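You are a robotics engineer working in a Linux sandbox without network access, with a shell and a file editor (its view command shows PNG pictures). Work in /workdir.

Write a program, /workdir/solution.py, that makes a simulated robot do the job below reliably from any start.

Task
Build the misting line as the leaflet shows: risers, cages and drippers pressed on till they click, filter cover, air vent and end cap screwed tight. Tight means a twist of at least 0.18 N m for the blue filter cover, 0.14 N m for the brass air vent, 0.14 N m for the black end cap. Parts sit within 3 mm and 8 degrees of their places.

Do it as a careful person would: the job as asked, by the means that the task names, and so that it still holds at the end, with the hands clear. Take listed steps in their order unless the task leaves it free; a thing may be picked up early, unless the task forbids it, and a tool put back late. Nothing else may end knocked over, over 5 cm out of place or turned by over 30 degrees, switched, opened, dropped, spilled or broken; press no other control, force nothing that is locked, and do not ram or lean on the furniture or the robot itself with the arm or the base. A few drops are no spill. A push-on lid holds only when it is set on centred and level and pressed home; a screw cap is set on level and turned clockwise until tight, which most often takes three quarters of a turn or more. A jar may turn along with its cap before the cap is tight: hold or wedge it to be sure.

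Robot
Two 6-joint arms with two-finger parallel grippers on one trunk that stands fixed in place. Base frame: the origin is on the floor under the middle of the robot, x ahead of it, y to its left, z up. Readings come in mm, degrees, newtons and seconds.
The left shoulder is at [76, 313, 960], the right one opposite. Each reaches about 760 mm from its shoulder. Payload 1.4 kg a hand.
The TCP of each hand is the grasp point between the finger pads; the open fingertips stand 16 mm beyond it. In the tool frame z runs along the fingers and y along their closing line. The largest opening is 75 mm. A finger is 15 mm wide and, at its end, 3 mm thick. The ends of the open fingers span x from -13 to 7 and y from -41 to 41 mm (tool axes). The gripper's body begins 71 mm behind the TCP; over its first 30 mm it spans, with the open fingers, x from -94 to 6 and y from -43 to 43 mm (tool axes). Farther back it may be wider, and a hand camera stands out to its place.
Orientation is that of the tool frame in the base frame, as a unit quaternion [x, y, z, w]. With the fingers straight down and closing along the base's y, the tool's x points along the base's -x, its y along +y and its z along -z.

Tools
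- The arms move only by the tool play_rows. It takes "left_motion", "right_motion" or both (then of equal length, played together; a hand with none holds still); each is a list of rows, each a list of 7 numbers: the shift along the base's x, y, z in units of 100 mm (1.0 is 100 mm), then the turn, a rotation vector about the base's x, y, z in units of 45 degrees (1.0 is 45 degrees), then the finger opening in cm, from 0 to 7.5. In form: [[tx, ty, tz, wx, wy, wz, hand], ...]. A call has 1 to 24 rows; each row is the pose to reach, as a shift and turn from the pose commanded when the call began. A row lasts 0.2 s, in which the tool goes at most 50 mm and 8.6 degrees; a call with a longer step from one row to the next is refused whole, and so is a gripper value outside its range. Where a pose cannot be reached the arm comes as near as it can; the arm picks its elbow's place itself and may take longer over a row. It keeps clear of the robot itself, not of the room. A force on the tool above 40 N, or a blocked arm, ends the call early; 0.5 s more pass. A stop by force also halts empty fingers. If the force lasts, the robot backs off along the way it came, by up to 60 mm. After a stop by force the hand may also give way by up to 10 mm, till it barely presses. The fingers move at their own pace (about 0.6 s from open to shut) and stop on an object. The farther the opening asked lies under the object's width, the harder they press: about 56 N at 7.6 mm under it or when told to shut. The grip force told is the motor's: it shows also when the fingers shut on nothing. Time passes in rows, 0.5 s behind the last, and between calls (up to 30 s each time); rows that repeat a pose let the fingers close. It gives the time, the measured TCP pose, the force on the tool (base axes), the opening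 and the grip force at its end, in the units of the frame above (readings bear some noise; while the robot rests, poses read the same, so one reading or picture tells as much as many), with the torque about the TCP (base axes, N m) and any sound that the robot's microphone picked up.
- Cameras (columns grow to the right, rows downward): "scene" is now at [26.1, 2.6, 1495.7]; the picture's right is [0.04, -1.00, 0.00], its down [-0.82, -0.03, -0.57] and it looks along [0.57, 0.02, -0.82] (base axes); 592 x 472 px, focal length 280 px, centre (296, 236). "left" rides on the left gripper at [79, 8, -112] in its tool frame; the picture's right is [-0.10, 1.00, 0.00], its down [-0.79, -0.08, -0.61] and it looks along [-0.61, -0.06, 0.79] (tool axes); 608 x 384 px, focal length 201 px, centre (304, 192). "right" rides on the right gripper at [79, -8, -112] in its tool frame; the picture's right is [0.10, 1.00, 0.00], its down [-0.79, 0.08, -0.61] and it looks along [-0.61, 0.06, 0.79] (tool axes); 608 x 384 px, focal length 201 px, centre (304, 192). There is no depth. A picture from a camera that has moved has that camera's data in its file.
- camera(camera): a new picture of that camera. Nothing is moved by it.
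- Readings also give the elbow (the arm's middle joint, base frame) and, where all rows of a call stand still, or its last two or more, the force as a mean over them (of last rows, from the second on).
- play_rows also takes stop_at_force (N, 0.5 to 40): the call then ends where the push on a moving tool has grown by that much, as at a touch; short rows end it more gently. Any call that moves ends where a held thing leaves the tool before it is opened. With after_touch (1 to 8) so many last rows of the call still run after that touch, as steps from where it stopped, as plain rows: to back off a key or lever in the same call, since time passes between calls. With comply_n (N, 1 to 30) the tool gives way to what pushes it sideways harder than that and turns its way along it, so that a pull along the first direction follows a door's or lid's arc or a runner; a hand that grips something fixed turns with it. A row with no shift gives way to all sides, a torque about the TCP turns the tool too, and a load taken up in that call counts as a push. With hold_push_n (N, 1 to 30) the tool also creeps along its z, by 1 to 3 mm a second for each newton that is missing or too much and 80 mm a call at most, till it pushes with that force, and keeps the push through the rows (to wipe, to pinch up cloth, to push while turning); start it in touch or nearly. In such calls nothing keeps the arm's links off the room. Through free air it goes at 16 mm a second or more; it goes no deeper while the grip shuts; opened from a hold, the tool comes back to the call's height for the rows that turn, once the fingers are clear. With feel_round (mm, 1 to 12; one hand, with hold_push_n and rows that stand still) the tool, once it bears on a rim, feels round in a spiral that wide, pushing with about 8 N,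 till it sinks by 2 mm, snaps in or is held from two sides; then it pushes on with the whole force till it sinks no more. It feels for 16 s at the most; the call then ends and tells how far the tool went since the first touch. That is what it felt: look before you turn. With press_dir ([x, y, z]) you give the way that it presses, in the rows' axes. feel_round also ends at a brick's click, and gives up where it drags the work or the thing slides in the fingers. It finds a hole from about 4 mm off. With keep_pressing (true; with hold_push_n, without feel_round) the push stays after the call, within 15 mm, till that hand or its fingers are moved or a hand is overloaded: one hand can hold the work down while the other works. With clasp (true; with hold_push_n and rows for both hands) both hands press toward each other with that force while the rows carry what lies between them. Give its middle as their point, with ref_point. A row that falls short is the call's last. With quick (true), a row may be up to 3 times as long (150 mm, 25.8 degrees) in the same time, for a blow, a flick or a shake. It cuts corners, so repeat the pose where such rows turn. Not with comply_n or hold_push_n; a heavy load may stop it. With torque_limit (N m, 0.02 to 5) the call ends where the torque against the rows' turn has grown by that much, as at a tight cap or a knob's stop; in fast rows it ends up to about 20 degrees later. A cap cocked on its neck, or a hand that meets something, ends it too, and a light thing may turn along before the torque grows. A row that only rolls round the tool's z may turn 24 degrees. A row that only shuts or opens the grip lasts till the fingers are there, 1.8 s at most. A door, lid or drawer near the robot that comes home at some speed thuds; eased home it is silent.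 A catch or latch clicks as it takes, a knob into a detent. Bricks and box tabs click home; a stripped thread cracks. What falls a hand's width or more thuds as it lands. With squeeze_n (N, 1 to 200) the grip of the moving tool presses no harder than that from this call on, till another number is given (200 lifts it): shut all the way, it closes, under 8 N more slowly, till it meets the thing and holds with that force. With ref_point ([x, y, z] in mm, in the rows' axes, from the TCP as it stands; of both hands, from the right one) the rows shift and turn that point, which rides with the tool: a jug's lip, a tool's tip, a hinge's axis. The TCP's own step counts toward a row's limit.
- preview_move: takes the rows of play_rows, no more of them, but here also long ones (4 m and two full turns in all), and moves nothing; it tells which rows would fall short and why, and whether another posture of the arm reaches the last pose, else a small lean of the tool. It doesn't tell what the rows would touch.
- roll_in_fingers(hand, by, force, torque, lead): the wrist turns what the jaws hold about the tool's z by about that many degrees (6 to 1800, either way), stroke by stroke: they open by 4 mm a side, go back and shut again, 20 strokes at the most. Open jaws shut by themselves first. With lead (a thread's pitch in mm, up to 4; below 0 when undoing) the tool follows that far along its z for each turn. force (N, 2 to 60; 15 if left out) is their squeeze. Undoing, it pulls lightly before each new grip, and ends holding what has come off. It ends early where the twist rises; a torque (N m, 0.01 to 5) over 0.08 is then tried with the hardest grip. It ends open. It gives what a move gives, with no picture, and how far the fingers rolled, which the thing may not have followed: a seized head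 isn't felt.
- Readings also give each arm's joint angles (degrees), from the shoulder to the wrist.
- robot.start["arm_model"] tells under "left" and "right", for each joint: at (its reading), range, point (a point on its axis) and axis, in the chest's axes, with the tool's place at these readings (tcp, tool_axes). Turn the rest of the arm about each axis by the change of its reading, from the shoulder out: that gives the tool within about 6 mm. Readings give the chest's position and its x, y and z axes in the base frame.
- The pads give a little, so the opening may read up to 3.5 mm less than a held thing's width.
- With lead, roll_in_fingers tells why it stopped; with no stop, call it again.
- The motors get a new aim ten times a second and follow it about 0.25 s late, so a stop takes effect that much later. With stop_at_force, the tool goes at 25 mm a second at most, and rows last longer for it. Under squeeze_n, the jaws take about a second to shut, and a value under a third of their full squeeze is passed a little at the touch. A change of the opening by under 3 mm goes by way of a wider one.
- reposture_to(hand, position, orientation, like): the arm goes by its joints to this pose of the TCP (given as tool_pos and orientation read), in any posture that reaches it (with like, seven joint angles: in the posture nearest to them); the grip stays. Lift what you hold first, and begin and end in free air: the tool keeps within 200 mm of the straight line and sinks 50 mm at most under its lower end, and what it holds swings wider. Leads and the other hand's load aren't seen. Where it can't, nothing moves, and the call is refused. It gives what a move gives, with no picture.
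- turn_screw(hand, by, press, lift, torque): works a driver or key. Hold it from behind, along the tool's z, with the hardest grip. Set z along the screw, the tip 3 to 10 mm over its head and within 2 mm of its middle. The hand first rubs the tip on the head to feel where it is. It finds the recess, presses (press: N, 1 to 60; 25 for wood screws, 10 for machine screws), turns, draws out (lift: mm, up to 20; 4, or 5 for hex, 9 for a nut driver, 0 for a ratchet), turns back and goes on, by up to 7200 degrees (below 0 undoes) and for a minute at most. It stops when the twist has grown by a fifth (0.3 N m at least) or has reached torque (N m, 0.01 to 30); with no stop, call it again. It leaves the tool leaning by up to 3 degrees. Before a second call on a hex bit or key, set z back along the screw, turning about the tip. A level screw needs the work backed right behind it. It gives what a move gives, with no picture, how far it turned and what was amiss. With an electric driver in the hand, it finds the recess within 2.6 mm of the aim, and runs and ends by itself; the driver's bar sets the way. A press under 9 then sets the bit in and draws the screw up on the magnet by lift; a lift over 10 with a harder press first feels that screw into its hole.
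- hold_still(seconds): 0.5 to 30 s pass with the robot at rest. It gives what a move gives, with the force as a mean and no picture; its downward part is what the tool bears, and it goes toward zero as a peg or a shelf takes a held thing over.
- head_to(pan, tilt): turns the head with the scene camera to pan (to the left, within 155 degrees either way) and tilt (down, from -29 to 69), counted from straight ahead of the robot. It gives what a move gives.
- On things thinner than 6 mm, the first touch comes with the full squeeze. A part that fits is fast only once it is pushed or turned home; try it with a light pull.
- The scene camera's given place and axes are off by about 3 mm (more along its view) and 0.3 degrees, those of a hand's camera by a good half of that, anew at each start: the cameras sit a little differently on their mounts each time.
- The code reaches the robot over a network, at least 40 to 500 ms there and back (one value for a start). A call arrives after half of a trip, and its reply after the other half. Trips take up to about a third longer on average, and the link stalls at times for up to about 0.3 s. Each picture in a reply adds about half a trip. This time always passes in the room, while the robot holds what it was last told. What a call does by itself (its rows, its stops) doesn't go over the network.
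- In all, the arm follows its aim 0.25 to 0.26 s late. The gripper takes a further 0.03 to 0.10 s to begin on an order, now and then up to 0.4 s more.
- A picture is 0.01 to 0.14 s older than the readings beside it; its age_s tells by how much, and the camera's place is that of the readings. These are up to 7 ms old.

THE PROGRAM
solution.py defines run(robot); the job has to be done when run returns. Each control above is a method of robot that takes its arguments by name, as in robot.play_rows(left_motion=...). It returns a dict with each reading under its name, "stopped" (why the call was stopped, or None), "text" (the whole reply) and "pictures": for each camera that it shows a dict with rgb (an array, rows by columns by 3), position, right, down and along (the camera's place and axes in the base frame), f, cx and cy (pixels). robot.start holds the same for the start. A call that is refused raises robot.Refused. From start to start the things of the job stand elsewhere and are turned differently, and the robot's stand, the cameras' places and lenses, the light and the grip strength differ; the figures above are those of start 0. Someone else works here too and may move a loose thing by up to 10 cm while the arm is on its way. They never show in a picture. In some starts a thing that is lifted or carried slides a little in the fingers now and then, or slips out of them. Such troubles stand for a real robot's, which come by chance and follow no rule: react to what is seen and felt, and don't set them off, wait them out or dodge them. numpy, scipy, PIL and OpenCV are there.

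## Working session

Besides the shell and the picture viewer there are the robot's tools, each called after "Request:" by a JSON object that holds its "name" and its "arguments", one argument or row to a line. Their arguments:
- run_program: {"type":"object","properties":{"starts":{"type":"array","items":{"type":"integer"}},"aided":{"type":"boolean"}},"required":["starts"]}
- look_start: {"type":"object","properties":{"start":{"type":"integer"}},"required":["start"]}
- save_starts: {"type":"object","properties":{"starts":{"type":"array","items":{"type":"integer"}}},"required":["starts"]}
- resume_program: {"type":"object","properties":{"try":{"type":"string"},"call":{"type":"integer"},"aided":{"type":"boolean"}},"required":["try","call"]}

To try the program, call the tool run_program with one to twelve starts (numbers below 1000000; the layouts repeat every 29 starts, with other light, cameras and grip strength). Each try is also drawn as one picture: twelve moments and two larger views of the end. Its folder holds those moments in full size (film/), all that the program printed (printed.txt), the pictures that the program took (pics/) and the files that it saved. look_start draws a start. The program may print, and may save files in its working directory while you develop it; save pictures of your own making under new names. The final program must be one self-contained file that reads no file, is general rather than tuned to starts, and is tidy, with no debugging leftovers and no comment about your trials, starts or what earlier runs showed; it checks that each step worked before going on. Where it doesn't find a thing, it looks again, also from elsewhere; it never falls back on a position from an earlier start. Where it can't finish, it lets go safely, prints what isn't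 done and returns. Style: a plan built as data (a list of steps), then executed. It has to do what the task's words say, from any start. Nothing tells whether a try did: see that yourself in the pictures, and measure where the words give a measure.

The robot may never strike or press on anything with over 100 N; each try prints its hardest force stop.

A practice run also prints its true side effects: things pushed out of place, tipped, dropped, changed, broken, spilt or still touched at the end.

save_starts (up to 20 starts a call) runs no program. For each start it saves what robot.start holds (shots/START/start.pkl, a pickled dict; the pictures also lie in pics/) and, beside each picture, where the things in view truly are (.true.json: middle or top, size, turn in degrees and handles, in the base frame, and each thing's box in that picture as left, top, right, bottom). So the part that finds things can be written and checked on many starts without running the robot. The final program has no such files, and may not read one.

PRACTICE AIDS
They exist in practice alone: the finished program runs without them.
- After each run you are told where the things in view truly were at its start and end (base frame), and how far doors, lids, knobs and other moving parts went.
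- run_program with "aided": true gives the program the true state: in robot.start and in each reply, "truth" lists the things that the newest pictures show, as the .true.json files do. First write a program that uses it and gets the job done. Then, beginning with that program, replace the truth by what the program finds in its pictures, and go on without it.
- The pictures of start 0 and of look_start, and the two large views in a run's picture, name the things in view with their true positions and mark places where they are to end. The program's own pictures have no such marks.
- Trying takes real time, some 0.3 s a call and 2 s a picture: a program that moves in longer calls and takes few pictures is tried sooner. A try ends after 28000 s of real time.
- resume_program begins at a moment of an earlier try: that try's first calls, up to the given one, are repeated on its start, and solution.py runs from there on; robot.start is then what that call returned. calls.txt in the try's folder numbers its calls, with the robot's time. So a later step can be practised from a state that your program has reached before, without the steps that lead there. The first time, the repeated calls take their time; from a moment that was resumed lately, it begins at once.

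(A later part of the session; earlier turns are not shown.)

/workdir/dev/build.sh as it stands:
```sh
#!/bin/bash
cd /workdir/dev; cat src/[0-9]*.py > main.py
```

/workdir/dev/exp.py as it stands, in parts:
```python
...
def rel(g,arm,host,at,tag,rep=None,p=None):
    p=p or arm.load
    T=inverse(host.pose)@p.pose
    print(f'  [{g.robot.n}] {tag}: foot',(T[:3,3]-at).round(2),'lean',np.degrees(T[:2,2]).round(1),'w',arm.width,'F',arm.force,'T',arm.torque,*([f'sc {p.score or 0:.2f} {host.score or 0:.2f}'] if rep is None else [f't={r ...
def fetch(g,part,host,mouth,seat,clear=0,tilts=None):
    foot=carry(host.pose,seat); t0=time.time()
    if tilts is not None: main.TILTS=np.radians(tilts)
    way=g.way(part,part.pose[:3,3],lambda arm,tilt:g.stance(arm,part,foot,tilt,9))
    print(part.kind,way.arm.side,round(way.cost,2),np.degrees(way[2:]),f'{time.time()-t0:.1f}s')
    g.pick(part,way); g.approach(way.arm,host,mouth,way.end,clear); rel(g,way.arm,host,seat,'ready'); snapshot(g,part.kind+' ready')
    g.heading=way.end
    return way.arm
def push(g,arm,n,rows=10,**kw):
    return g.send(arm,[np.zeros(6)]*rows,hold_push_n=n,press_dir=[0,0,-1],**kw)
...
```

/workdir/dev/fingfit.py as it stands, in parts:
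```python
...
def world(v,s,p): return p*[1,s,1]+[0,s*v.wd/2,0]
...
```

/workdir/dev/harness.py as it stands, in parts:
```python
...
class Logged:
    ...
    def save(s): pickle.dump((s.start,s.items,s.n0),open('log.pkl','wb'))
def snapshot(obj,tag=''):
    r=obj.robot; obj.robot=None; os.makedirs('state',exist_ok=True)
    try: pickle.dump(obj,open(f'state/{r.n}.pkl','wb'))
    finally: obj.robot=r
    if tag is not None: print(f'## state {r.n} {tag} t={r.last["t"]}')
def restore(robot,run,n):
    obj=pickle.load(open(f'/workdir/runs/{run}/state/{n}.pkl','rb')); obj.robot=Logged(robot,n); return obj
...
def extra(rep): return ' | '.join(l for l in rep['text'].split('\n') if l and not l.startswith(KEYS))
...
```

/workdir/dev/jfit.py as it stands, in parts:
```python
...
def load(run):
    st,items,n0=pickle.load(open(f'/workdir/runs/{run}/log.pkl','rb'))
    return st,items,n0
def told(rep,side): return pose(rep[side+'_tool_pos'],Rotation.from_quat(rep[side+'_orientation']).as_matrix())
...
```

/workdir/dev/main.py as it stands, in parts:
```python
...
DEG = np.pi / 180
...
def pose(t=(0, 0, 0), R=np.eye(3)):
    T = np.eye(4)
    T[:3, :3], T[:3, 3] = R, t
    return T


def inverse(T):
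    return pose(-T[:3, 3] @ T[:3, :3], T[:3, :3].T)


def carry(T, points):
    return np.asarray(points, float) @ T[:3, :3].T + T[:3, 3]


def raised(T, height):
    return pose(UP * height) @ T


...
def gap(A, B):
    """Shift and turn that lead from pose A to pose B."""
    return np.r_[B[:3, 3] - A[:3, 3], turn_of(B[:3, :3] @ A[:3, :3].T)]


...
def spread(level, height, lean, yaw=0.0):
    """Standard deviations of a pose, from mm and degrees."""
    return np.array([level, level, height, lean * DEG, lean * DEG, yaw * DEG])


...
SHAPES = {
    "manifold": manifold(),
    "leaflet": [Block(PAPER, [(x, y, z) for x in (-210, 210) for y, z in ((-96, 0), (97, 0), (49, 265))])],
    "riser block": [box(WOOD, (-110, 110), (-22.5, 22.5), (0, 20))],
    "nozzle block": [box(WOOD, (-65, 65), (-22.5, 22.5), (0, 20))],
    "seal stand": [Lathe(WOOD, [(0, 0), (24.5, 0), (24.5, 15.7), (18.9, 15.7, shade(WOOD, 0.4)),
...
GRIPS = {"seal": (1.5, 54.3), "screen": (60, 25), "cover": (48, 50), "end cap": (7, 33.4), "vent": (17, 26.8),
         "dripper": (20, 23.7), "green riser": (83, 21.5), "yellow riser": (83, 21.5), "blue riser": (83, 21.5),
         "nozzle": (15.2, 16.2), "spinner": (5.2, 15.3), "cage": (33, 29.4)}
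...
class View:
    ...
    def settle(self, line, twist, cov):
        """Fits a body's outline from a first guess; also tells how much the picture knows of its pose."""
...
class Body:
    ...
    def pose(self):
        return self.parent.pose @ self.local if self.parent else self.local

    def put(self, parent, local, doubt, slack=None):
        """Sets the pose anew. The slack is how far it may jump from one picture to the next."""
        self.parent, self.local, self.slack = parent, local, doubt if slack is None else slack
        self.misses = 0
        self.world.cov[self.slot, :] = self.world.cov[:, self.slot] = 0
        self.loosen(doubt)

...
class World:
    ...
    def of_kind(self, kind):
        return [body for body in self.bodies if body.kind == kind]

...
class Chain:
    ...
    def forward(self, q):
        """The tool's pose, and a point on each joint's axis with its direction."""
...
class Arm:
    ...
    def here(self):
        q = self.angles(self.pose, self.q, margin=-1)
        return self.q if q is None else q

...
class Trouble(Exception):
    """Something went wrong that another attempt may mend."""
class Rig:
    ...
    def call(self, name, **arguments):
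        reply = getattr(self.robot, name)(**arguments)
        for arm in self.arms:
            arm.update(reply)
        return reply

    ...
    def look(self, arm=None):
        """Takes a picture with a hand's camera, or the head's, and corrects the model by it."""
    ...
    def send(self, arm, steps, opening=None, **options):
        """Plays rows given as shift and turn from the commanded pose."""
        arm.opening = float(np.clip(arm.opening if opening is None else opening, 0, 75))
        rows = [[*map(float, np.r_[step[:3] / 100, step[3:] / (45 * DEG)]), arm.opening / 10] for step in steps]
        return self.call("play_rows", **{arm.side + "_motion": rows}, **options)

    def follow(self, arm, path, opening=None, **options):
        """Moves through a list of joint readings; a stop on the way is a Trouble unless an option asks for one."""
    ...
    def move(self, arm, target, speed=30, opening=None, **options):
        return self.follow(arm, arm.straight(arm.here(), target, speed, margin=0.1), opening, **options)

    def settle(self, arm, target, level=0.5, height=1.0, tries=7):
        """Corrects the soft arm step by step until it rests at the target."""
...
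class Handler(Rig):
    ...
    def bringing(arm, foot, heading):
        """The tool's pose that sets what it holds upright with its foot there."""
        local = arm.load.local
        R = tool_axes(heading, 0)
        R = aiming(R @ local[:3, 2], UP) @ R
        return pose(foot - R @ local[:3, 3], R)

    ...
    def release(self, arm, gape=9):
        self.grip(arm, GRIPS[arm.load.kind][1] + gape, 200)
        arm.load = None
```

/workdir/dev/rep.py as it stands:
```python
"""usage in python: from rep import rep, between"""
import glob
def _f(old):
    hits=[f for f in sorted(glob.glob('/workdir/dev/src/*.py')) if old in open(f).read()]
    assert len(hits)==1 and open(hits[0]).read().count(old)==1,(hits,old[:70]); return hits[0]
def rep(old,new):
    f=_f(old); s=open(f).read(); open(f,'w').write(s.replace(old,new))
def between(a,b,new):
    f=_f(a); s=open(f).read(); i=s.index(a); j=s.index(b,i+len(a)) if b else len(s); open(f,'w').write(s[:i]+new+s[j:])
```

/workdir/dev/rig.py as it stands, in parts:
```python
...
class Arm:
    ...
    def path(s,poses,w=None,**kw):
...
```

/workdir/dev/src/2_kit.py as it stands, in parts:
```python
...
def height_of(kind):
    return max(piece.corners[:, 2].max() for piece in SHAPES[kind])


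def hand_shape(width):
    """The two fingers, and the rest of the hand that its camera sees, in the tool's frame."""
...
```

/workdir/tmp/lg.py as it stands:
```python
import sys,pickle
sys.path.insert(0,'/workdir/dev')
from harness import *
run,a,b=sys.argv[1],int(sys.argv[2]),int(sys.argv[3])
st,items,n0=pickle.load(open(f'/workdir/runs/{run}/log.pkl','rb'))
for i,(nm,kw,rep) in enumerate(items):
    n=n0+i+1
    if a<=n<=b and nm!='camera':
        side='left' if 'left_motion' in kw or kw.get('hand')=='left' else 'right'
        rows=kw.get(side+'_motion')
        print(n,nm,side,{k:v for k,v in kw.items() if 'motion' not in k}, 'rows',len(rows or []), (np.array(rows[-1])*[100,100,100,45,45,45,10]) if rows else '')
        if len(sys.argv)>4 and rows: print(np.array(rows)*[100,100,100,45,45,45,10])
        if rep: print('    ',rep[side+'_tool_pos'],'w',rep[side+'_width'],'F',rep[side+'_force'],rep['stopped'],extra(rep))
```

View /workdir/tmp/a.png

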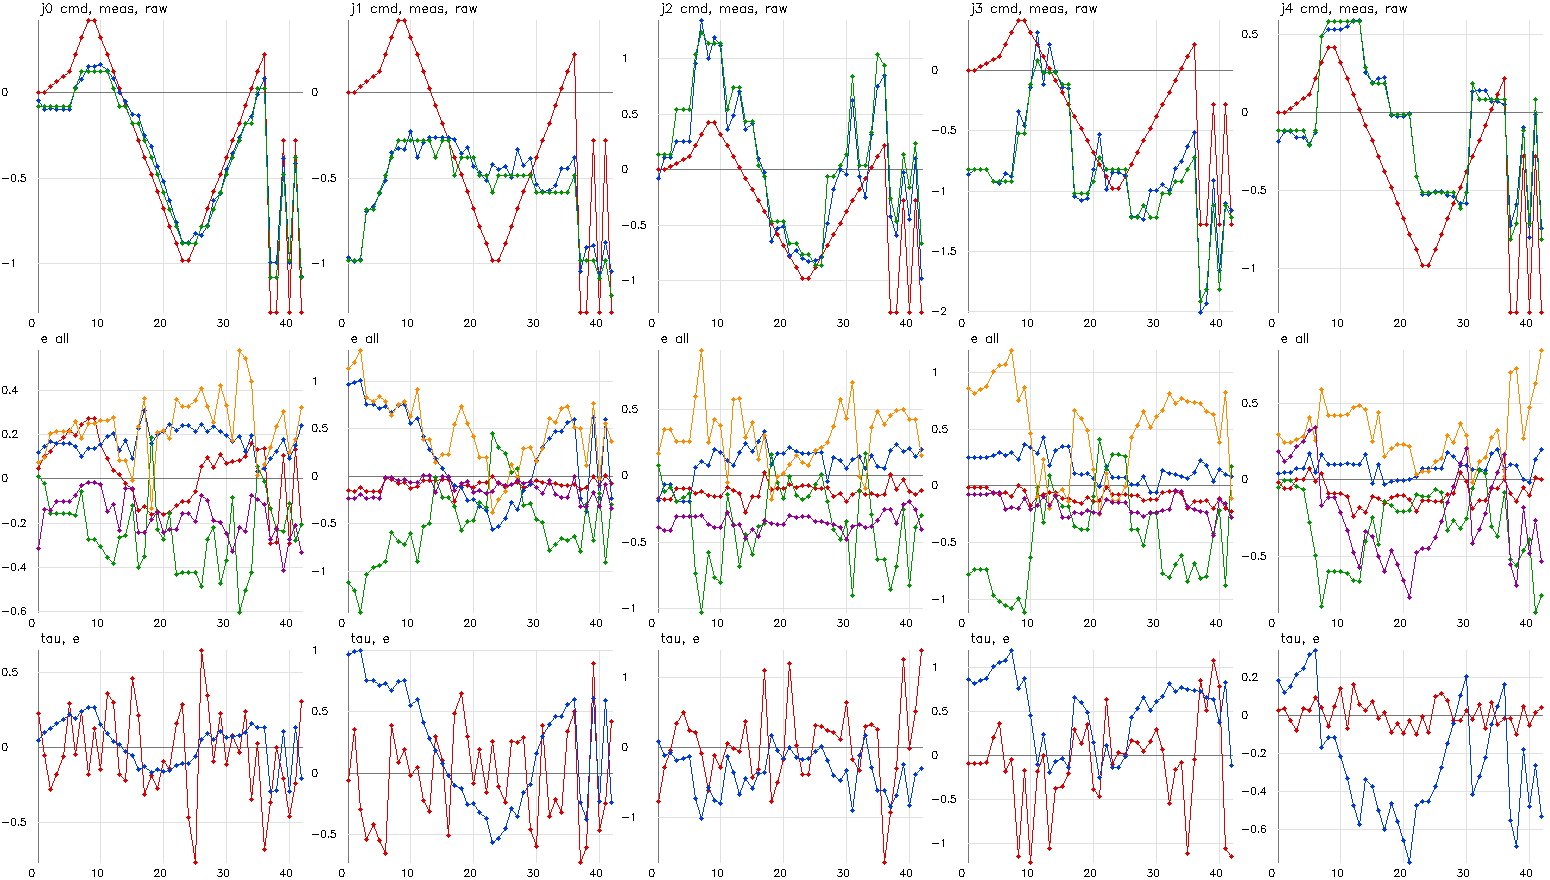

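```bash
cd /workdir/dev; python3 - <<'E'
from rep import rep, between
between('''    def follow(self, arm, path''','''    def move(self''','''    def follow(self, arm, path, opening=None, **options):
        """Moves through a list of joint readings; a stop on the way is a Trouble unless an option asks for one."""
        if path is None:
            raise Trouble("out of reach")
        for first in range(0, len(path), 24):
            aims = arm.aims(path[first:first + 24])
            poses = [arm.chain.forward(q)[0] for q in aims]
            reply = self.send(arm, [gap(poses[0], T) for T in poses[1:]], opening, **options)
            arm.lead = np.clip(aims[-1] - arm.here(), -FRICTION, FRICTION)
            if reply["stopped"]:
                arm.lead = np.zeros(6)
                if not options:
                    raise Trouble(f"the {arm.side} arm was stopped: {reply['stopped']}")
                break
        return reply

    def relax(self, arm):
        """Takes the strain off the arm: the pose that it has becomes its aim."""
        self.call("reposture_to", hand=arm.side, position=arm.told[:3, 3].tolist(),
                  orientation=Rotation.from_matrix(arm.told[:3, :3]).as_quat().tolist(),
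                  like=np.insert(arm.q / DEG, 2, 0).tolist())
        arm.lead = np.zeros(6)

''')
rep('''    def straight(self, q, target''','''    def aims(self, path):
        """The present aim of the joints, and those along a path, which lead it by what friction takes."""
        q, lead = self.here(), self.lead
        aims = [q + lead]
        for goal in path:
            lead = np.clip(lead + 2.5 * (goal - q), -FRICTION, FRICTION)
            aims.append(goal + lead)
            q = goal
        return aims

    def straight(self, q, target''')
rep('''        self.opening = self.width
''','''        self.opening, self.lead = self.width, np.zeros(6)
''')
rep('''JOINTS = [0, 1, 3, 4, 5, 6]     # the third of the seven readings belongs to no joint
''','''JOINTS = [0, 1, 3, 4, 5, 6]     # the third of the seven readings belongs to no joint
FRICTION = np.radians([0.13, 0.45, 0.15, 0.2, 0.2, 0.15])       # how far each joint trails its aim
''')
rep('''/ 40,
                       np.linalg.norm(steps[:, 3:], axis=1).max() / (7 * DEG))''','''/ 36,
                       np.linalg.norm(steps[:, 3:], axis=1).max() / (6.5 * DEG))''')
rep("np.linalg.norm(step[3:]) / (7 * DEG))):","np.linalg.norm(step[3:]) / (6.5 * DEG))):")
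E
./build.sh
cat >> exp.py <<'E'
def leave(g,arm,host,seat,doubt=spread(1,3,2)):
    p=arm.load; g.relax(arm); T=inverse(host.pose)@p.pose; rel(g,arm,host,seat,'relaxed',g.robot.last); g.release(arm); print('   released',extra(g.robot.last)); p.put(host,pose([seat[0],seat[1],T[2,3]],T[:3,:3]),doubt); p.fitted=True
    t=raised(arm.pose,height_of(p.kind)-GRIPS[p.kind][0]+25); g.move(arm,t,10); print('   lift error',gap(t,arm.pose)[:3],extra(g.robot.last)); g.look(arm)
    print(f'  [{g.robot.n}] left',p.kind,p.score,p.local[:3,3],np.degrees(p.local[:2,2])); snapshot(g,p.kind+' done')
def depth(arm,host,seat): return (inverse(host.pose)@arm.load.pose)[2,3]-seat[2]
def insert(g,a,host,mouth,seat,off=(0,0),forces=(4,8,12,18),feel=3):
    tgt=lambda h,o=off: g.bringing(a,carry(host.pose,np.r_[seat[:2],h])+np.r_[o,0],g.heading)
    if any(off): g.settle(a,tgt(mouth+3),.5,1.5); rel(g,a,host,seat,'offset')
    rel(g,a,host,seat,'down',g.move(a,raised(a.pose,-7),3))
    if depth(a,host,seat)>mouth-seat[2]-2.5: rel(g,a,host,seat,'down',g.move(a,raised(a.pose,-5),3))
    if depth(a,host,seat)>mouth-seat[2]-3:
        rel(g,a,host,seat,'feel',push(g,a,8,4,feel_round=feel)); g.look(a); rel(g,a,host,seat,'seen')
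    for n in forces:
        if 'snap' in g.robot.last['text']: break
        rel(g,a,host,seat,f'push {n}',push(g,a,n,10))
    g.look(a); rel(g,a,host,seat,'seen')
    leave(g,a,host,seat)
def fix(g):
    for a in g.arms:
        if not hasattr(a,'lead'): a.lead=np.zeros(6)
        a.fingers.pieces,a.rest=hand_shape(a.width)
    for b in g.world.bodies: b.pieces=SHAPES[b.kind]
    return g
E
cat > ../solution.py <<'E'
import sys; sys.path.insert(0,'/workdir/dev')
from exp import *
def run(robot):
    g=fix(restore(robot,'010_start6',102)); r=g.robot; w=g.world; M=w.line
    try:
        for kind,x,off,h in(('green riser',130,(0,0),83),('blue riser',250,(0,2),40),('yellow riser',190,(-2,0),83)):
            seat=[x,0,48]; GRIPS[kind]=(h,21.5 if h>80 else 13.5)
            a=fetch(g,w.of_kind(kind)[0],M,[x,0,62],seat)
            insert(g,a,M,62,seat,off)
    except Exception: traceback.print_exc(file=sys.stdout)
    r.save()
E
```

```text
(no output)
```

Request:
{"name": "resume_program", "arguments": {
  "try": "010_start6",
  "call": 102
}}

```text
start 6: the program ran to its end; ended at 239 s after 48 calls; force stops 1, the hardest at 40 N; side effects: mist riser yellow is still touched; picture: runs/012_start6/film.png
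truly, at the start (base frame, mm): orange nozzle middle [490.0, -109.0, 768.0], turned -71.0 degrees; white spinner middle [445.0, 76.0, 745.0], turned -121.0 degrees; orange nozzle middle [504.0, -149.0, 768.0], turned -71.0 degrees; white spinner middle [405.0, 146.0, 745.0], turned -112.0 degrees; orange nozzle middle [517.0, -190.0, 768.0], turned -71.0 degrees; white spinner middle [463.0, 28.0, 745.0], turned -55.0 degrees; filter screen middle [525.0, 232.0, 775.0], turned -82.0 degrees; rubber seal middle [421.0, 232.0, 758.0], turned -93.0 degrees; green riser middle [537.0, 71.0, 790.0], turned -84.0 degrees; grey cage middle [430.0, -251.0, 761.0], turned -85.0 degrees; yellow riser middle [528.0, 160.0, 790.0], turned -84.0 degrees; grey cage middle [590.0, -237.0, 761.0], turned -92.0 degrees; blue riser middle [533.0, 116.0, 790.0], turned -84.0 degrees; grey cage middle [660.0, -304.0, 761.0], turned -71.0 degrees; red dripper middle [542.0, 26.0, 764.0], turned -84.0 degrees; red dripper middle [546.0, -19.0, 764.0], turned -84.0 degrees
truly, at the end (base frame, mm): filter screen middle [525.0, 232.0, 775.0], turned -82.0 degrees; rubber seal middle [421.0, 232.0, 758.0], turned -93.0 degrees; green riser middle [625.0, 100.0, 833.0], turned -69.0 degrees; yellow riser middle [527.0, 158.0, 790.0], turned -82.0 degrees; grey cage middle [590.0, -237.0, 761.0], turned -92.0 degrees; blue riser middle [530.0, 113.0, 791.0], turned -73.0 degrees; grey cage middle [660.0, -304.0, 761.0], turned -71.0 degrees; red dripper middle [625.0, -115.0, 807.0], turned -156.0 degrees; red dripper middle [625.0, -73.0, 807.0], turned -93.0 degrees; blue filter cover middle [706.0, 321.0, 779.0], turned -119.0 degrees; brass air vent middle [462.0, 162.0, 762.0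], turned -106.0 degrees; black end cap middle [385.0, -62.0, 749.0], turned -94.0 degrees; riser block middle [532.0, 67.0, 750.0], turned -87.0 degrees; wooden peg middle [421.0, 232.0, 749.0], turned -93.0 degrees; nozzle block middle [504.0, -149.0, 750.0], turned -71.0 degrees; clear cloche middle [433.0, 575.0, 780.0], turned -90.0 degrees
n riser 20.5 53.1 [-0.84  0.73 -1.05] 0.6684978001444132
  lifted 0.5238304563880386 20.5 [ 1.69 -0.96 -0.68  0.53 -0.35 -0.45]
  over 0.5834694484726145 0.6773215689783953
  near 0.5768420300026268 0.6798584688795657 [ 0.35 -0.3  -0.79 -0.03  0.07  0.  ]
  [133] ready: foot [-0.15 -0.54 15.74] lean [-0.   0.1] w 20.5 F [ 0.3 -0.1 -0.5] T [-0.03 -0.03 -0.03] sc 0.58 0.68
## state 133 green riser ready t=206.7
  [134] down: foot [-1.53  0.3   9.51] lean [-0.1 -0.2] w 20.5 F [-2.6  0.6 -1.4] T [ 0.01 -0.04  0.01] t=208.5 None stops so far: 1, the hardest at 40 N
  [135] push 4: foot [0.29 1.16 0.46] lean [-0.3 -0.7] w 20.5 F [0.  0.1 4.9] T [ 0.03  0.18 -0.03] t=211.2 None heard: snap | stops so far: 1, the hardest at 40 N
  [136] seen: foot [-0.18 -0.16  0.76] lean [-0.  -0.1] w 20.5 F [0.  0.1 4.9] T [ 0.03  0.18 -0.03] sc 0.57 0.68
  [137] relaxed: foot [-0.37  0.14  1.47] lean [ 0.  -0.2] w 20.5 F [-0.2  0.8  0.4] T [ 0.   -0.02 -0.02] t=212.6 None stops so far: 1, the hardest at 40 N
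   released stops so far: 1, the hardest at 40 N
   lift error [-0.62  0.32 -0.22] stops so far: 1, the hardest at 40 N
  [140] left green riser 0.6433856063614013 [129.98   0.09  48.13] [0.06 0.39]
## state 140 green riser done t=215.9
blue riser right 0.16 [45.   53.25 26.26] 0.6s
Traceback (most recent call last):
  File "solution.py", line 8, in run
    a=fetch(g,w.of_kind(kind)[0],M,[x,0,62],seat)
  File "/workdir/dev/exp.py", line 12, in fetch
    g.pick(part,way); g.approach(way.arm,host,mouth,way.end,clear); rel(g,way.arm,host,seat,'ready'); snapshot(g,part.kind+' ready')
    ~~~~~~^^^^^^^^^^
  File "/workdir/dev/main.py", line 1176, in pick
    self.settle(arm, target(1), 1.0, 1.5)
    ~~~~~~~~~~~^^^^^^^^^^^^^^^^^^^^^^^^^^
  File "/workdir/dev/main.py", line 1012, in settle
    self.move(arm, moved(arm.pose, error * [0.85, 0.85, 0.7, 0.7, 0.7, 0.7]), 10)
    ~~~~~~~~~^^^^^^^^^^^^^^^^^^^^^^^^^^^^^^^^^^^^^^^^^^^^^^^^^^^^^^^^^^^^^^^^^^^^
  File "/workdir/dev/main.py", line 1004, in move
    return self.follow(arm, arm.straight(arm.here(), target, speed, margin=0.1), opening, **options)
           ~~~~~~~~~~~^^^^^^^^^^^^^^^^^^^^^^^^^^^^^^^^^^^^^^^^^^^^^^^^^^^^^^^^^^^^^^^^^^^^^^^^^^^^^^
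  File "/workdir/dev/main.py", line 992, in follow
    raise Trouble(f"the {arm.side} arm was stopped: {reply['stopped']}")
main.Trouble: the right arm was stopped: stopped in row 6 (right hand): the arm was blocked (hand on something outside); the commanded pose is now the measured one
```

```bash
cd /workdir; cat runs/012_start6/printed.txt | cut -c1-330
```

```text
green riser left 0.05 [ 40.   -26.18 -19.61] 0.2s
  grip green riser 20.5 53.1 [-0.84  0.73 -1.05] 0.6684978001444132
  lifted 0.5238304563880386 20.5 [ 1.69 -0.96 -0.68  0.53 -0.35 -0.45]
  over 0.5834694484726145 0.6773215689783953
  near 0.5768420300026268 0.6798584688795657 [ 0.35 -0.3  -0.79 -0.03  0.07  0.  ]
  [133] ready: foot [-0.15 -0.54 15.74] lean [-0.   0.1] w 20.5 F [ 0.3 -0.1 -0.5] T [-0.03 -0.03 -0.03] sc 0.58 0.68
## state 133 green riser ready t=206.7
  [134] down: foot [-1.53  0.3   9.51] lean [-0.1 -0.2] w 20.5 F [-2.6  0.6 -1.4] T [ 0.01 -0.04  0.01] t=208.5 None stops so far: 1, the hardest at 40 N
  [135] push 4: foot [0.29 1.16 0.46] lean [-0.3 -0.7] w 20.5 F [0.  0.1 4.9] T [ 0.03  0.18 -0.03] t=211.2 None heard: snap | stops so far: 1, the hardest at 40 N
  [136] seen: foot [-0.18 -0.16  0.76] lean [-0.  -0.1] w 20.5 F [0.  0.1 4.9] T [ 0.03  0.18 -0.03] sc 0.57 0.68
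  [137] relaxed: foot [-0.37  0.14  1.47] lean [ 0.  -0.2] w 20.5 F [-0.2  0.8  0.4] T [ 0.   -0.02 -0.02] t=212.6 None stops so far: 1, the hardest at 40 N
   released stops so far: 1, the hardest at 40 N
   lift error [-0.62  0.32 -0.22] stops so far: 1, the hardest at 40 N
  [140] left green riser 0.6433856063614013 [129.98   0.09  48.13] [0.06 0.39]
## state 140 green riser done t=215.9
blue riser right 0.16 [45.   53.25 26.26] 0.6s
Traceback (most recent call last):
  File "solution.py", line 8, in run
    a=fetch(g,w.of_kind(kind)[0],M,[x,0,62],seat)
  File "/workdir/dev/exp.py", line 12, in fetch
    g.pick(part,way); g.approach(way.arm,host,mouth,way.end,clear); rel(g,way.arm,host,seat,'ready'); snapshot(g,part.kind+' ready')
    ~~~~~~^^^^^^^^^^
  File "/workdir/dev/main.py", line 1176, in pick
    self.settle(arm, target(1), 1.0, 1.5)
    ~~~~~~~~~~~^^^^^^^^^^^^^^^^^^^^^^^^^^
  File "/workdir/dev/main.py", line 1012, in settle
    self.move(arm, moved(arm.pose, error * [0.85, 0.85, 0.7, 0.7, 0.7, 0.7]), 10)
    ~~~~~~~~~^^^^^^^^^^^^^^^^^^^^^^^^^^^^^^^^^^^^^^^^^^^^^^^^^^^^^^^^^^^^^^^^^^^^
  File "/workdir/dev/main.py", line 1004, in move
    return self.follow(arm, arm.straight(arm.here(), target, speed, margin=0.1), opening, **options)
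           ~~~~~~~~~~~^^^^^^^^^^^^^^^^^^^^^^^^^^^^^^^^^^^^^^^^^^^^^^^^^^^^^^^^^^^^^^^^^^^^^^^^^^^^^^
  File "/workdir/dev/main.py", line 992, in follow
    raise Trouble(f"the {arm.side} arm was stopped: {reply['stopped']}")
main.Trouble: the right arm was stopped: stopped in row 6 (right hand): the arm was blocked (hand on something outside); the commanded pose is now the measured one
```

```bash
cd /workdir; sed -i 's/^def extra(rep): .*/def extra(rep): return " | ".join(l for l in rep["text"].split("\\n") if l and not l.startswith(KEYS+("stops so far","stopped in")))/' dev/harness.py
cat > solution.py <<'E'
import sys; sys.path.insert(0,'/workdir/dev')
from exp import *
def run(robot):
    g=fix(restore(robot,'012_start6',140)); r=g.robot; w=g.world; M=w.line
    try:
        for kind,x,off in(('blue riser',250,(0,2)),('yellow riser',190,(-2,0))):
            seat=[x,0,48]
            a=fetch(g,w.of_kind(kind)[0],M,[x,0,62],seat)
            insert(g,a,M,62,seat,off)
        R=[w.of_kind(k+' riser')[0] for k in('green','yellow','blue')]
        for kind,seat,mouth,clear in(('nozzle',[0,0,77.6],87.8,0),):
            for p,host,off in zip(w.of_kind(kind),R,((0,0),(0,1.5),(-2,0))):
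                a=fetch(g,p,host,[0,0,mouth],seat,clear)
                insert(g,a,host,mouth,seat,off,(4,))
    except Exception: traceback.print_exc(file=sys.stdout)
    r.save()
E
```

```text
(no output)
```

Request:
{"name": "resume_program", "arguments": {
  "try": "012_start6",
  "call": 140
}}

```text
start 6: the program ran to its end; ended at 496 s after 188 calls; force stops 0; side effects: mist nozzle is still touched; picture: runs/013_start6/film.png
truly, at the start (base frame, mm): orange nozzle middle [490.0, -109.0, 768.0], turned -71.0 degrees; white spinner middle [445.0, 76.0, 745.0], turned -121.0 degrees; orange nozzle middle [504.0, -149.0, 768.0], turned -71.0 degrees; white spinner middle [405.0, 146.0, 745.0], turned -112.0 degrees; orange nozzle middle [517.0, -190.0, 768.0], turned -71.0 degrees; white spinner middle [463.0, 28.0, 745.0], turned -55.0 degrees; filter screen middle [525.0, 232.0, 775.0], turned -82.0 degrees; rubber seal middle [421.0, 232.0, 758.0], turned -93.0 degrees; green riser middle [537.0, 71.0, 790.0], turned -84.0 degrees; grey cage middle [430.0, -251.0, 761.0], turned -85.0 degrees; yellow riser middle [528.0, 160.0, 790.0], turned -84.0 degrees; grey cage middle [590.0, -237.0, 761.0], turned -92.0 degrees; blue riser middle [533.0, 116.0, 790.0], turned -84.0 degrees; grey cage middle [660.0, -304.0, 761.0], turned -71.0 degrees; red dripper middle [542.0, 26.0, 764.0], turned -84.0 degrees; red dripper middle [546.0, -19.0, 764.0], turned -84.0 degrees
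truly, at the end (base frame, mm): orange nozzle middle [598.0, -32.0, 875.0], turned -71.0 degrees; orange nozzle middle [626.0, 40.0, 881.0], turned -51.0 degrees; orange nozzle middle [626.0, 100.0, 881.0], turned -44.0 degrees; filter screen middle [525.0, 232.0, 775.0], turned -82.0 degrees; rubber seal middle [421.0, 232.0, 758.0], turned -93.0 degrees; green riser middle [625.0, 100.0, 833.0], turned -69.0 degrees; yellow riser middle [625.0, 40.0, 833.0], turned -96.0 degrees; grey cage middle [590.0, -237.0, 761.0], turned -92.0 degrees; blue riser middle [669.0, 20.0, 759.0], turned 133.0 degrees; grey cage middle [660.0, -304.0, 761.0], turned -71.0 degrees; red dripper middle [625.0, -115.0, 807.0], turned -156.0 degrees; red dripper middle [625.0, -73.0, 807.0], turned -93.0 degrees; blue filter cover middle [706.0, 321.0, 779.0], turned -119.0 degrees; brass air vent middle [462.0, 162.0, 762.0], turned -106.0 degrees; black end cap middle [385.0, -62.0, 749.0], turned -94.0 degrees; riser block middle [532.0, 67.0, 750.0], turned -87.0 degrees
ft nozzle 0.6608305945270649 [ 0.04  0.12 78.67] [-0.88 -0.89]
## state 263 nozzle done t=407.1
nozzle left 0.1 [ 45.   -45.43 -24.82] 0.4s
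  grip nozzle 14.9 52.4 [-0.36  1.28 -1.6 ] 0.7134251071115985
  lifted 0.47350687104512873 14.9 [-0.89  0.15  0.38 -0.62 -0.29  0.63]
  over 0.4719612958373392 0.4869987111974003
  near 0.4756696037646621 0.4670285635340691 [-1.18  0.02  1.79  2.12  1.34  0.42]
  [298] ready: foot [ 1.32  1.81 15.98] lean [-0.4 -0.5] w 14.9 F [ 1.5 -1.3 -0.5] T [ 0.02 -0.02  0.01] sc 0.48 0.47
## state 298 nozzle ready t=449.9
  [300] offset: foot [-1.78 -0.13 13.33] lean [-0.  -0.1] w 14.9 F [ 1.3 -0.8  0.8] T [-0.01  0.04  0.03] sc 0.48 0.47
  [301] down: foot [-1.65 -0.07 10.01] lean [-0.2 -0.3] w 14.9 F [ 1.2 -0.6  0.1] T [ 0.03  0.   -0.02] t=453.8 None 
  [302] down: foot [-0.47  3.01  5.47] lean [-0.4 -1.2] w 14.9 F [ 0.2 -0.6  0.1] T [-0.04 -0.01 -0.02] t=455.4 None 
  [303] push 4: foot [ 0.14  3.9  -1.16] lean [-0.8 -1.8] w 14.9 F [-0.8  0.6  4. ] T [0.03 0.03 0.  ] t=458.1 None 
  [304] seen: foot [1.27 3.92 0.38] lean [-0.8 -1.9] w 14.9 F [-0.8  0.6  4. ] T [0.03 0.03 0.  ] sc 0.39 0.46
  [305] relaxed: foot [1.17 4.06 1.22] lean [-0.8 -2.2] w 14.9 F [ 1.8 -0.9  1. ] T [ 0.   -0.01  0.01] t=459.6 None 
   released 
   lift error [-0.64  1.12 -4.22] 
  [308] left nozzle 0.5158575689553432 [-0.35 -0.74 78.94] [-2.16 -4.41]
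## state 308 nozzle done t=463.2
nozzle right 0.0 [35.   24.29 26.4 ] 0.1s
  grip nozzle 14.9 52.8 [-0.14 -0.05 -0.15] 0.5480139074117496
  lifted 0.4505124201985164 14.9 [ 0.49  0.63  0.3  -1.46 -3.12  1.02]
  over 0.4464111768978498 0.23552713830309932
Traceback (most recent call last):
  File "solution.py", line 13, in run
    a=fetch(g,p,host,[0,0,mouth],seat,clear)
  File "/workdir/dev/exp.py", line 12, in fetch
    g.pick(part,way); g.approach(way.arm,host,mouth,way.end,clear); rel(g,way.arm,host,seat,'ready'); snapshot(g,part.kind+' ready')
                      ~~~~~~~~~~^^^^^^^^^^^^^^^^^^^^^^^^^^^^^^^^^^
  File "/workdir/dev/main.py", line 1216, in approach
    self.move(arm, target(clear + 9), 10)
    ~~~~~~~~~^^^^^^^^^^^^^^^^^^^^^^^^^^^^
  File "/workdir/dev/main.py", line 1004, in move
    return self.follow(arm, arm.straight(arm.here(), target, speed, margin=0.1), opening, **options)
           ~~~~~~~~~~~^^^^^^^^^^^^^^^^^^^^^^^^^^^^^^^^^^^^^^^^^^^^^^^^^^^^^^^^^^^^^^^^^^^^^^^^^^^^^^
  File "/workdir/dev/main.py", line 983, in follow
    raise Trouble("out of reach")
main.Trouble: out of reach
```

```bash
cd /workdir; cat runs/013_start6/printed.txt | cut -c1-330 | head -n -22
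```

```text
blue riser right 0.08 [40.   41.25 26.26] 0.2s
  grip blue riser 27.8 53.0 [1.26 0.36 1.74] 0.7092258754360838
  lifted 0.5806012415608095 27.8 [-2.58 -1.58 -1.19  0.9  -1.78 -0.76]
  over 0.5111998503455704 0.6694506965717506
  near 0.5618159068811402 0.6732966377330205 [-3.48 -2.37 -9.16 -0.8   1.26 -0.04]
  [174] ready: foot [ 0.34  0.79 20.62] lean [-0.3 -0.2] w 27.8 F [-1.2 -0.9 -0.2] T [0.03 0.01 0.  ] sc 0.56 0.67
## state 174 blue riser ready t=263.3
  [181] offset: foot [-3.15  2.78 22.76] lean [ 0.2 -0.7] w 27.8 F [-2.4 -1.   0.2] T [-0.01  0.    0.02] sc 0.56 0.67
  [182] down: foot [-2.77  2.62 16.51] lean [ 0.4 -0.4] w 27.8 F [-4.1 -2.1 -1.6] T [ 0.02  0.01 -0.02] t=272.6 None 
  [183] down: foot [-3.    2.89 12.  ] lean [ 0.4 -0.4] w 27.8 F [ 1.4  1.9 -0.1] T [-0.01  0.03 -0.03] t=274.1 None 
  [184] feel: foot [-20.66  31.1   -7.3 ] lean [  5.3 -10.8] w 27.8 F [0.3 0.3 4.8] T [ 0.04 -0.13  0.01] t=295.8 None the right tool went since the first touch: [-1.0, 0.3, -1.0]
  [185] seen: foot [-20.93  36.85   1.34] lean [  5.6 -11.7] w 27.8 F [0.3 0.3 4.8] T [ 0.04 -0.13  0.01] sc 0.33 0.67
  [186] push 4: foot [-20.95  36.46   0.92] lean [  5.6 -11.7] w 27.8 F [ 0.2 -0.1  4.1] T [ 0.01 -0.07  0.02] t=299.2 None 
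  [187] push 8: foot [-21.82  37.83  -1.03] lean [  5.7 -12. ] w 27.8 F [0.8 0.2 6.4] T [-0.04  0.04  0.01] t=301.9 None 
  [188] push 12: foot [-28.14  49.9   -7.17] lean [  6.8 -14.3] w 27.8 F [1.9 0.3 6.1] T [-0.01 -0.01 -0.02] t=304.6 None 
  [189] push 18: foot [-33.6   77.88 -34.03] lean [  8.1 -19. ] w 27.8 F [-0.4  0.3 -0.7] T [ 0.01 -0.02  0.03] t=307.8 stopped in row 10 (right hand): the arm was blocked; the commanded pose is now the measured one 
  [190] seen: foot [-31.69  74.07 -35.99] lean [  7.8 -18.1] w 27.8 F [-0.4  0.3 -0.7] T [ 0.01 -0.02  0.03] sc 0.32 0.59
  [191] relaxed: foot [-30.92  77.68 -32.5 ] lean [  8.2 -18.9] w 27.8 F [ 2.8  1.5 -0.3] T [-0.02  0.02 -0.05] t=309.4 None 
   released 
   lift error [ 0.13 -0.25 -2.51] 
  [194] left blue riser 0.1237281979054541 [250.    0.   15.5] [  8.18 -18.86]
## state 194 blue riser done t=312.5
yellow riser left 0.1 [ 45.   -17.09 -24.83] 0.3s
  grip yellow riser 20.5 53.3 [-0.37  0.16 -1.45] 0.5796204913950377
  lifted 0.40502501736002877 20.5 [0.11 0.   0.16 0.   0.   0.  ]
  over 0.42068511394439584 0.6649700407700028
  near 0.37939238239494183 0.6300341262708061 [ 1.55  0.83  2.07 -0.22 -0.34 -0.11]
  [220] ready: foot [-0.41  0.02 18.14] lean [-0. -0.] w 20.5 F [ 2.7 -1.6  0.1] T [0.01 0.04 0.01] sc 0.38 0.63
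## state 220 yellow riser ready t=351.0
  [226] offset: foot [ 0.11 -1.37 17.36] lean [-0.2 -0.3] w 20.5 F [-1.8 -0.3  0. ] T [-0.02 -0.01  0.01] sc 0.38 0.63
  [227] down: foot [ 1.11 -0.17 15.95] lean [-0.3 -0.5] w 20.5 F [ 0.3 -0.9 -0.4] T [-0.01 -0.01  0.01] t=358.3 None 
  [228] down: foot [ 1.35  0.4  13.76] lean [-0.3 -0.6] w 20.5 F [1.1 0.  0.8] T [ 0.   -0.01 -0.04] t=359.9 None 
  [229] feel: foot [ 0.74 -0.18  1.26] lean [-0.7 -1.7] w 20.5 F [-0.1 -1.6 -1.2] T [-0.04 -0.09  0.01] t=363.7 stopped in row 4 (left hand): it sank and bears again, or is held from two sides; the commanded pose is now the measured one the left tool went since the first touch: [-2.4, 1.2, -0.6] | heard: snap
  [230] seen: foot [-0.18  0.48  1.02] lean [-0.7 -1.8] w 20.5 F [-0.1 -1.6 -1.2] T [-0.04 -0.09  0.01] sc 0.40 0.62
  [231] seen: foot [-0.23  0.42  0.98] lean [-0.6 -1.8] w 20.5 F [-0.1 -1.6 -1.2] T [-0.04 -0.09  0.01] sc 0.39 0.61
  [232] relaxed: foot [-0.78  0.51  1.17] lean [-0.5 -1.9] w 20.5 F [0.  0.1 0.3] T [ 0.1  -0.21  0.04] t=365.7 None 
   released 
   lift error [-0.73  0.65 -1.73] 
  [235] left yellow riser 0.4864757545909471 [189.81   0.3   48.52] [ 0.09 -0.13]
## state 235 yellow riser done t=368.9
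nozzle left 0.16 [ 50.   -47.09 -19.62] 0.5s
  grip nozzle 14.9 52.6 [-0.68 -0.43  0.19] 0.6204536782864836
  lifted 0.38809013926083175 14.9 [ 0.  0.  0.  0.  0. -0.]
  over 0.5185945963604426 0.5649193997731142
  near 0.419478919235127 0.6608793302630886 [-0.16 -1.44  0.55 -0.07 -0.09 -0.21]
  [256] ready: foot [ 0.22  0.18 14.68] lean [-0.3 -0.3] w 14.9 F [ 3.2 -0.5 -0.7] T [0.03 0.   0.  ] sc 0.42 0.66
## state 256 nozzle ready t=397.8
  [257] down: foot [ 0.93 -0.07  7.03] lean [-0.3 -0.5] w 14.9 F [-2.   1.2 -0.4] T [-0.01  0.05  0.01] t=399.5 None 
  [258] push 4: foot [ 1.31  0.49 -0.25] lean [-0.5 -0.7] w 14.9 F [-2.7  0.   4.1] T [-0.03  0.06 -0.01] t=402.2 None 
  [259] seen: foot [0.58 1.03 0.94] lean [-0.8 -1.4] w 14.9 F [-2.7  0.   4.1] T [-0.03  0.06 -0.01] sc 0.57 0.58
  [260] relaxed: foot [0.52 1.01 1.72] lean [-0.8 -1.5] w 14.9 F [-0.7  0.1  0.9] T [-0.01  0.   -0.01] t=403.7 None 
   released 
   lift error [-0.95 -0.98 -3.34] 
  [263] left nozzle 0.6608305945270649 [ 0.04  0.12 78.67] [-0.88 -0.89]
## state 263 nozzle done t=407.1
nozzle left 0.1 [ 45.   -45.43 -24.82] 0.4s
  grip nozzle 14.9 52.4 [-0.36  1.28 -1.6 ] 0.7134251071115985
  lifted 0.47350687104512873 14.9 [-0.89  0.15  0.38 -0.62 -0.29  0.63]
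  over 0.4719612958373392 0.4869987111974003
  near 0.4756696037646621 0.4670285635340691 [-1.18  0.02  1.79  2.12  1.34  0.42]
  [298] ready: foot [ 1.32  1.81 15.98] lean [-0.4 -0.5] w 14.9 F [ 1.5 -1.3 -0.5] T [ 0.02 -0.02  0.01] sc 0.48 0.47
## state 298 nozzle ready t=449.9
  [300] offset: foot [-1.78 -0.13 13.33] lean [-0.  -0.1] w 14.9 F [ 1.3 -0.8  0.8] T [-0.01  0.04  0.03] sc 0.48 0.47
  [301] down: foot [-1.65 -0.07 10.01] lean [-0.2 -0.3] w 14.9 F [ 1.2 -0.6  0.1] T [ 0.03  0.   -0.02] t=453.8 None 
  [302] down: foot [-0.47  3.01  5.47] lean [-0.4 -1.2] w 14.9 F [ 0.2 -0.6  0.1] T [-0.04 -0.01 -0.02] t=455.4 None 
  [303] push 4: foot [ 0.14  3.9  -1.16] lean [-0.8 -1.8] w 14.9 F [-0.8  0.6  4. ] T [0.03 0.03 0.  ] t=458.1 None 
  [304] seen: foot [1.27 3.92 0.38] lean [-0.8 -1.9] w 14.9 F [-0.8  0.6  4. ] T [0.03 0.03 0.  ] sc 0.39 0.46
  [305] relaxed: foot [1.17 4.06 1.22] lean [-0.8 -2.2] w 14.9 F [ 1.8 -0.9  1. ] T [ 0.   -0.01  0.01] t=459.6 None 
   released 
```

```bash
cd /workdir; python3 tmp/lg.py 013_start6 141 184 | paste - - | cut -c1-200; ls runs/013_start6/pics | grep png | head -20
```

```text
141 play_rows left {} rows 19 [-304.67  319.21   93.39    2.15   15.13   19.37   30.5 ]	     [320.6, 420.3, 1014.3] w 30.5 F [0.7, 0.6, -0.3] None 
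142 play_rows right {} rows 24 [ 201.09  533.77 -135.35    6.82  -12.24   40.95   34.5 ]	     [521.7, 110.2, 890.9] w 34.3 F [-2.7, -1.4, 0.0] None 
143 play_rows right {} rows 2 [-2.97  8.   -3.43  0.09  0.02  0.44 34.5 ]	     [519.8, 119.0, 887.9] w 34.3 F [3.4, 2.6, 0.0] None 
145 play_rows right {} rows 4 [ -1.98   2.45 -24.12   0.14  -0.27   0.1   34.5 ]	     [519.0, 121.7, 866.5] w 34.3 F [0.8, -0.1, 0.3] None 
146 play_rows right {} rows 3 [ 0.42 -2.51 -6.33 -0.14  0.24 -0.05 34.5 ]	     [519.2, 119.9, 859.7] w 34.3 F [0.7, 0.1, 1.0] None 
147 play_rows right {} rows 1 [ 0.15 -0.31  3.26  0.42 -0.17 -0.17 34.5 ]	     [518.4, 117.7, 855.0] w 34.3 F [-1.7, -2.3, 0.5] None 
148 play_rows right {} rows 1 [-0.26  0.96  1.72  0.07 -0.07 -0.01 34.5 ]	     [516.8, 119.5, 855.6] w 34.3 F [-1.6, -1.3, 0.0] None 
149 play_rows right {} rows 1 [ 2.28 -1.32  1.28 -0.18 -0.36 -0.1  34.5 ]	     [519.0, 118.8, 859.2] w 34.3 F [-0.3, -0.1, -0.4] None 
151 play_rows right {} rows 1 [ 0.9  -0.34  0.54  0.28 -0.19  0.01 34.5 ]	     [520.3, 119.2, 859.0] w 34.3 F [0.3, 0.6, -0.5] None 
152 play_rows right {} rows 1 [-0.61 -1.23 -0.9  -0.06  0.28  0.07 34.5 ]	     [519.8, 117.9, 857.0] w 34.3 F [3.4, 2.7, -0.8] None 
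153 play_rows right {'squeeze_n': 200} rows 3 [0. 0. 0. 0. 0. 0. 0.]	     [518.6, 117.7, 855.8] w 27.8 F [-0.1, 0.7, 0.9] None 
154 play_rows right {} rows 5 [ 0.1   0.09 24.68  0.07 -0.08 -0.    0.  ]	     [518.7, 117.8, 879.8] w 27.8 F [-0.3, -1.1, -1.3] None 
156 play_rows right {} rows 5 [-0.64 -0.57 74.18 -0.58  0.65 -0.    0.  ]	     [519.5, 117.2, 960.0] w 27.8 F [-3.2, -3.4, -1.8] None 
157 play_rows right {} rows 11 [ 100.32 -133.66  -25.61   -0.01    1.64  -14.63    0.  ]	     [621.5, -15.3, 940.0] w 27.8 F [-3.6, -2.7, -1.9] None 
159 play_rows right {} rows 3 [ 9.94  4.16 10.04  1.84 -3.91  0.29  0.  ]	     [629.9, -12.1, 939.1] w 27.8 F [2.8, 1.3, 0.0] None 
160 play_rows right {} rows 4 [ -5.45  -2.53 -10.84  -0.48   1.27  -0.08   0.  ]	     [624.0, -15.5, 927.6] w 27.8 F [-0.5, -0.4, -1.0] None 
161 play_rows right {} rows 3 [-1.61  0.84 -9.11 -0.5   0.99 -0.04  0.  ]	     [623.2, -14.1, 926.1] w 27.8 F [0.4, 1.6, -0.3] None 
162 play_rows right {} rows 3 [ 0.13 -1.72 -4.1  -0.24  0.58 -0.28  0.  ]	     [621.7, -14.7, 920.5] w 27.8 F [-4.7, -2.8, -1.2] None 
163 play_rows right {} rows 1 [ 1.09 -0.47 -0.29 -0.12 -0.03  0.1   0.  ]	     [624.1, -14.7, 922.2] w 27.8 F [-1.6, -1.0, -0.2] None 
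164 play_rows right {} rows 1 [-0.28  0.68  3.82  0.05 -0.48  0.05  0.  ]	     [623.4, -14.5, 919.7] w 27.8 F [5.5, 2.6, 0.0] None 
165 play_rows right {} rows 1 [ 0.05 -1.17  1.61 -0.04  0.   -0.08  0.  ]	     [622.6, -15.8, 917.2] w 27.8 F [0.5, 0.6, 0.2] None 
166 play_rows right {} rows 1 [-0.32  1.35  0.81  0.01 -0.04  0.19  0.  ]	     [623.5, -13.6, 924.1] w 27.8 F [4.9, 2.7, 1.2] None 
168 play_rows right {} rows 3 [-1.38 -1.89 -3.24 -0.29  0.28 -0.11  0.  ]	     [620.6, -16.9, 915.7] w 27.8 F [1.2, -0.5, 0.0] None 
169 play_rows right {} rows 1 [ 0.35  0.74 -4.8  -0.07  0.53  0.09  0.  ]	     [620.7, -16.7, 916.5] w 27.8 F [-0.8, -1.1, -0.5] None 
170 play_rows right {} rows 1 [ 0.79  0.35 -1.01 -0.1   0.15  0.    0.  ]	     [622.6, -15.2, 919.9] w 27.8 F [0.3, 0.1, -0.6] None 
171 play_rows right {} rows 1 [-0.27 -0.86 -1.65 -0.14  0.09 -0.07  0.  ]	     [622.0, -16.9, 913.3] w 27.8 F [1.8, 0.6, -0.2] None 
172 play_rows right {} rows 1 [-0.73  2.24 -0.04  0.07  0.1  -0.04  0.  ]	     [621.4, -15.9, 913.7] w 27.8 F [-2.4, -1.0, -1.2] None 
173 play_rows right {} rows 1 [ 1.11 -0.5   2.99  0.22 -0.28 -0.09  0.  ]	     [623.3, -15.3, 921.4] w 27.8 F [0.0, -1.5, -0.1] None 
174 play_rows right {} rows 3 [-0.45 -0.3   1.68  0.22 -0.2   0.22  0.  ]	     [622.9, -15.6, 920.2] w 27.8 F [-1.2, -0.9, -0.2] None 
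175 play_rows right {} rows 3 [-1.92  4.31 -3.97  0.17  0.27  0.26  0.  ]	     [621.7, -13.4, 911.4] w 27.8 F [2.7, 1.4, 0.7] None 
176 play_rows right {} rows 3 [ 0.7  -1.2  -1.25 -0.19  0.3   0.    0.  ]	     [620.7, -14.0, 913.5] w 27.8 F [-2.6, -1.1, -0.2] None 
177 play_rows right {} rows 1 [ 1.87 -0.23  2.23  0.05 -0.3  -0.27  0.  ]	     [623.5, -12.1, 919.0] w 27.8 F [-4.8, -2.8, -1.6] None 
178 play_rows right {} rows 1 [-0.7  -0.71  4.54  0.31 -0.26  0.02  0.  ]	     [621.9, -14.2, 915.0] w 27.8 F [4.9, 1.7, 1.0] None 
179 play_rows right {} rows 1 [ 0.53  1.59  2.42  0.26 -0.33  0.05  0.  ]	     [622.0, -13.7, 917.3] w 27.8 F [-2.0, -0.8, -1.3] None 
180 play_rows right {} rows 1 [-0.72  0.21 -5.14 -0.52  0.39 -0.01  0.  ]	     [620.8, -13.0, 915.1] w 27.8 F [-4.8, -3.2, -1.2] None 
181 play_rows right {} rows 1 [ 1.65 -0.92  1.32  0.14  0.    0.11  0.  ]	     [624.0, -12.6, 922.9] w 27.8 F [-2.4, -1.0, 0.2] None 
182 play_rows right {} rows 5 [ 0.75  0.37  2.74  0.43 -0.87 -0.    0.  ]	     [624.3, -13.2, 916.6] w 27.8 F [-4.1, -2.1, -1.6] None 
183 play_rows right {} rows 4 [-0.01 -0.   -5.03 -0.    0.   -0.    0.  ]	     [624.5, -13.0, 912.1] w 27.8 F [1.4, 1.9, -0.1] None 
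184 play_rows right {'hold_push_n': 8, 'press_dir': [0, 0, -1], 'feel_round': 3} rows 4 [0. 0. 0. 0. 0. 0. 0.]	     [633.0, -4.6, 892.5] w 27.8 F [0.3, 0.3, 4.8] None the right tool went since the fir
171_left.png
176_right.png
183_right.png
188_right.png
191_right.png
201_right.png
222_right.png
227_right.png
232_right.png
236_left.png
240_left.png
251_left.png
254_left.png
259_left.png
270_left.png
271_left.png
276_left.png
278_left.png
283_left.png
286_left.png
```

```bash
cd /workdir; cat > solution.py <<'E'
import sys; sys.path.insert(0,'/workdir/dev')
from exp import *
def run(robot):
    g=fix(restore(robot,'013_start6',174)); r=g.robot; w=g.world; M=w.line; a=g.arms[1]
    def show(tag): print(tag,r.last['t'],a.told[:3,3],(a.q/DEG).round(1),a.force)
    def wait(n):
        for i in range(n): g.call('hold_still',seconds=.5); show('   still')
    try:
        wait(6)
        g.send(a,[np.r_[0,0,z,0,0,0] for z in(5,10,15,20)]); show('up 20'); wait(5)
        g.send(a,[np.r_[0,0,-2,0,0,0]]); show('down 2'); wait(4)
        g.send(a,[np.r_[0,0,-z,0,0,0] for z in np.linspace(0,10,11)[1:]]); show('down 10 slow'); wait(3)
        g.send(a,[np.r_[z,0,0,0,0,0] for z in np.linspace(0,1,7)[1:]]); show('x 1 slow'); wait(2)
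        for i in range(4): g.send(a,[np.zeros(6)]); show('  zero row')
        for i in range(4): g.send(a,[np.r_[0,0,-1,0,0,0]]); show('  -1 row')
    except Exception: traceback.print_exc(file=sys.stdout)
    r.save()
E
```

```text
(no output)
```

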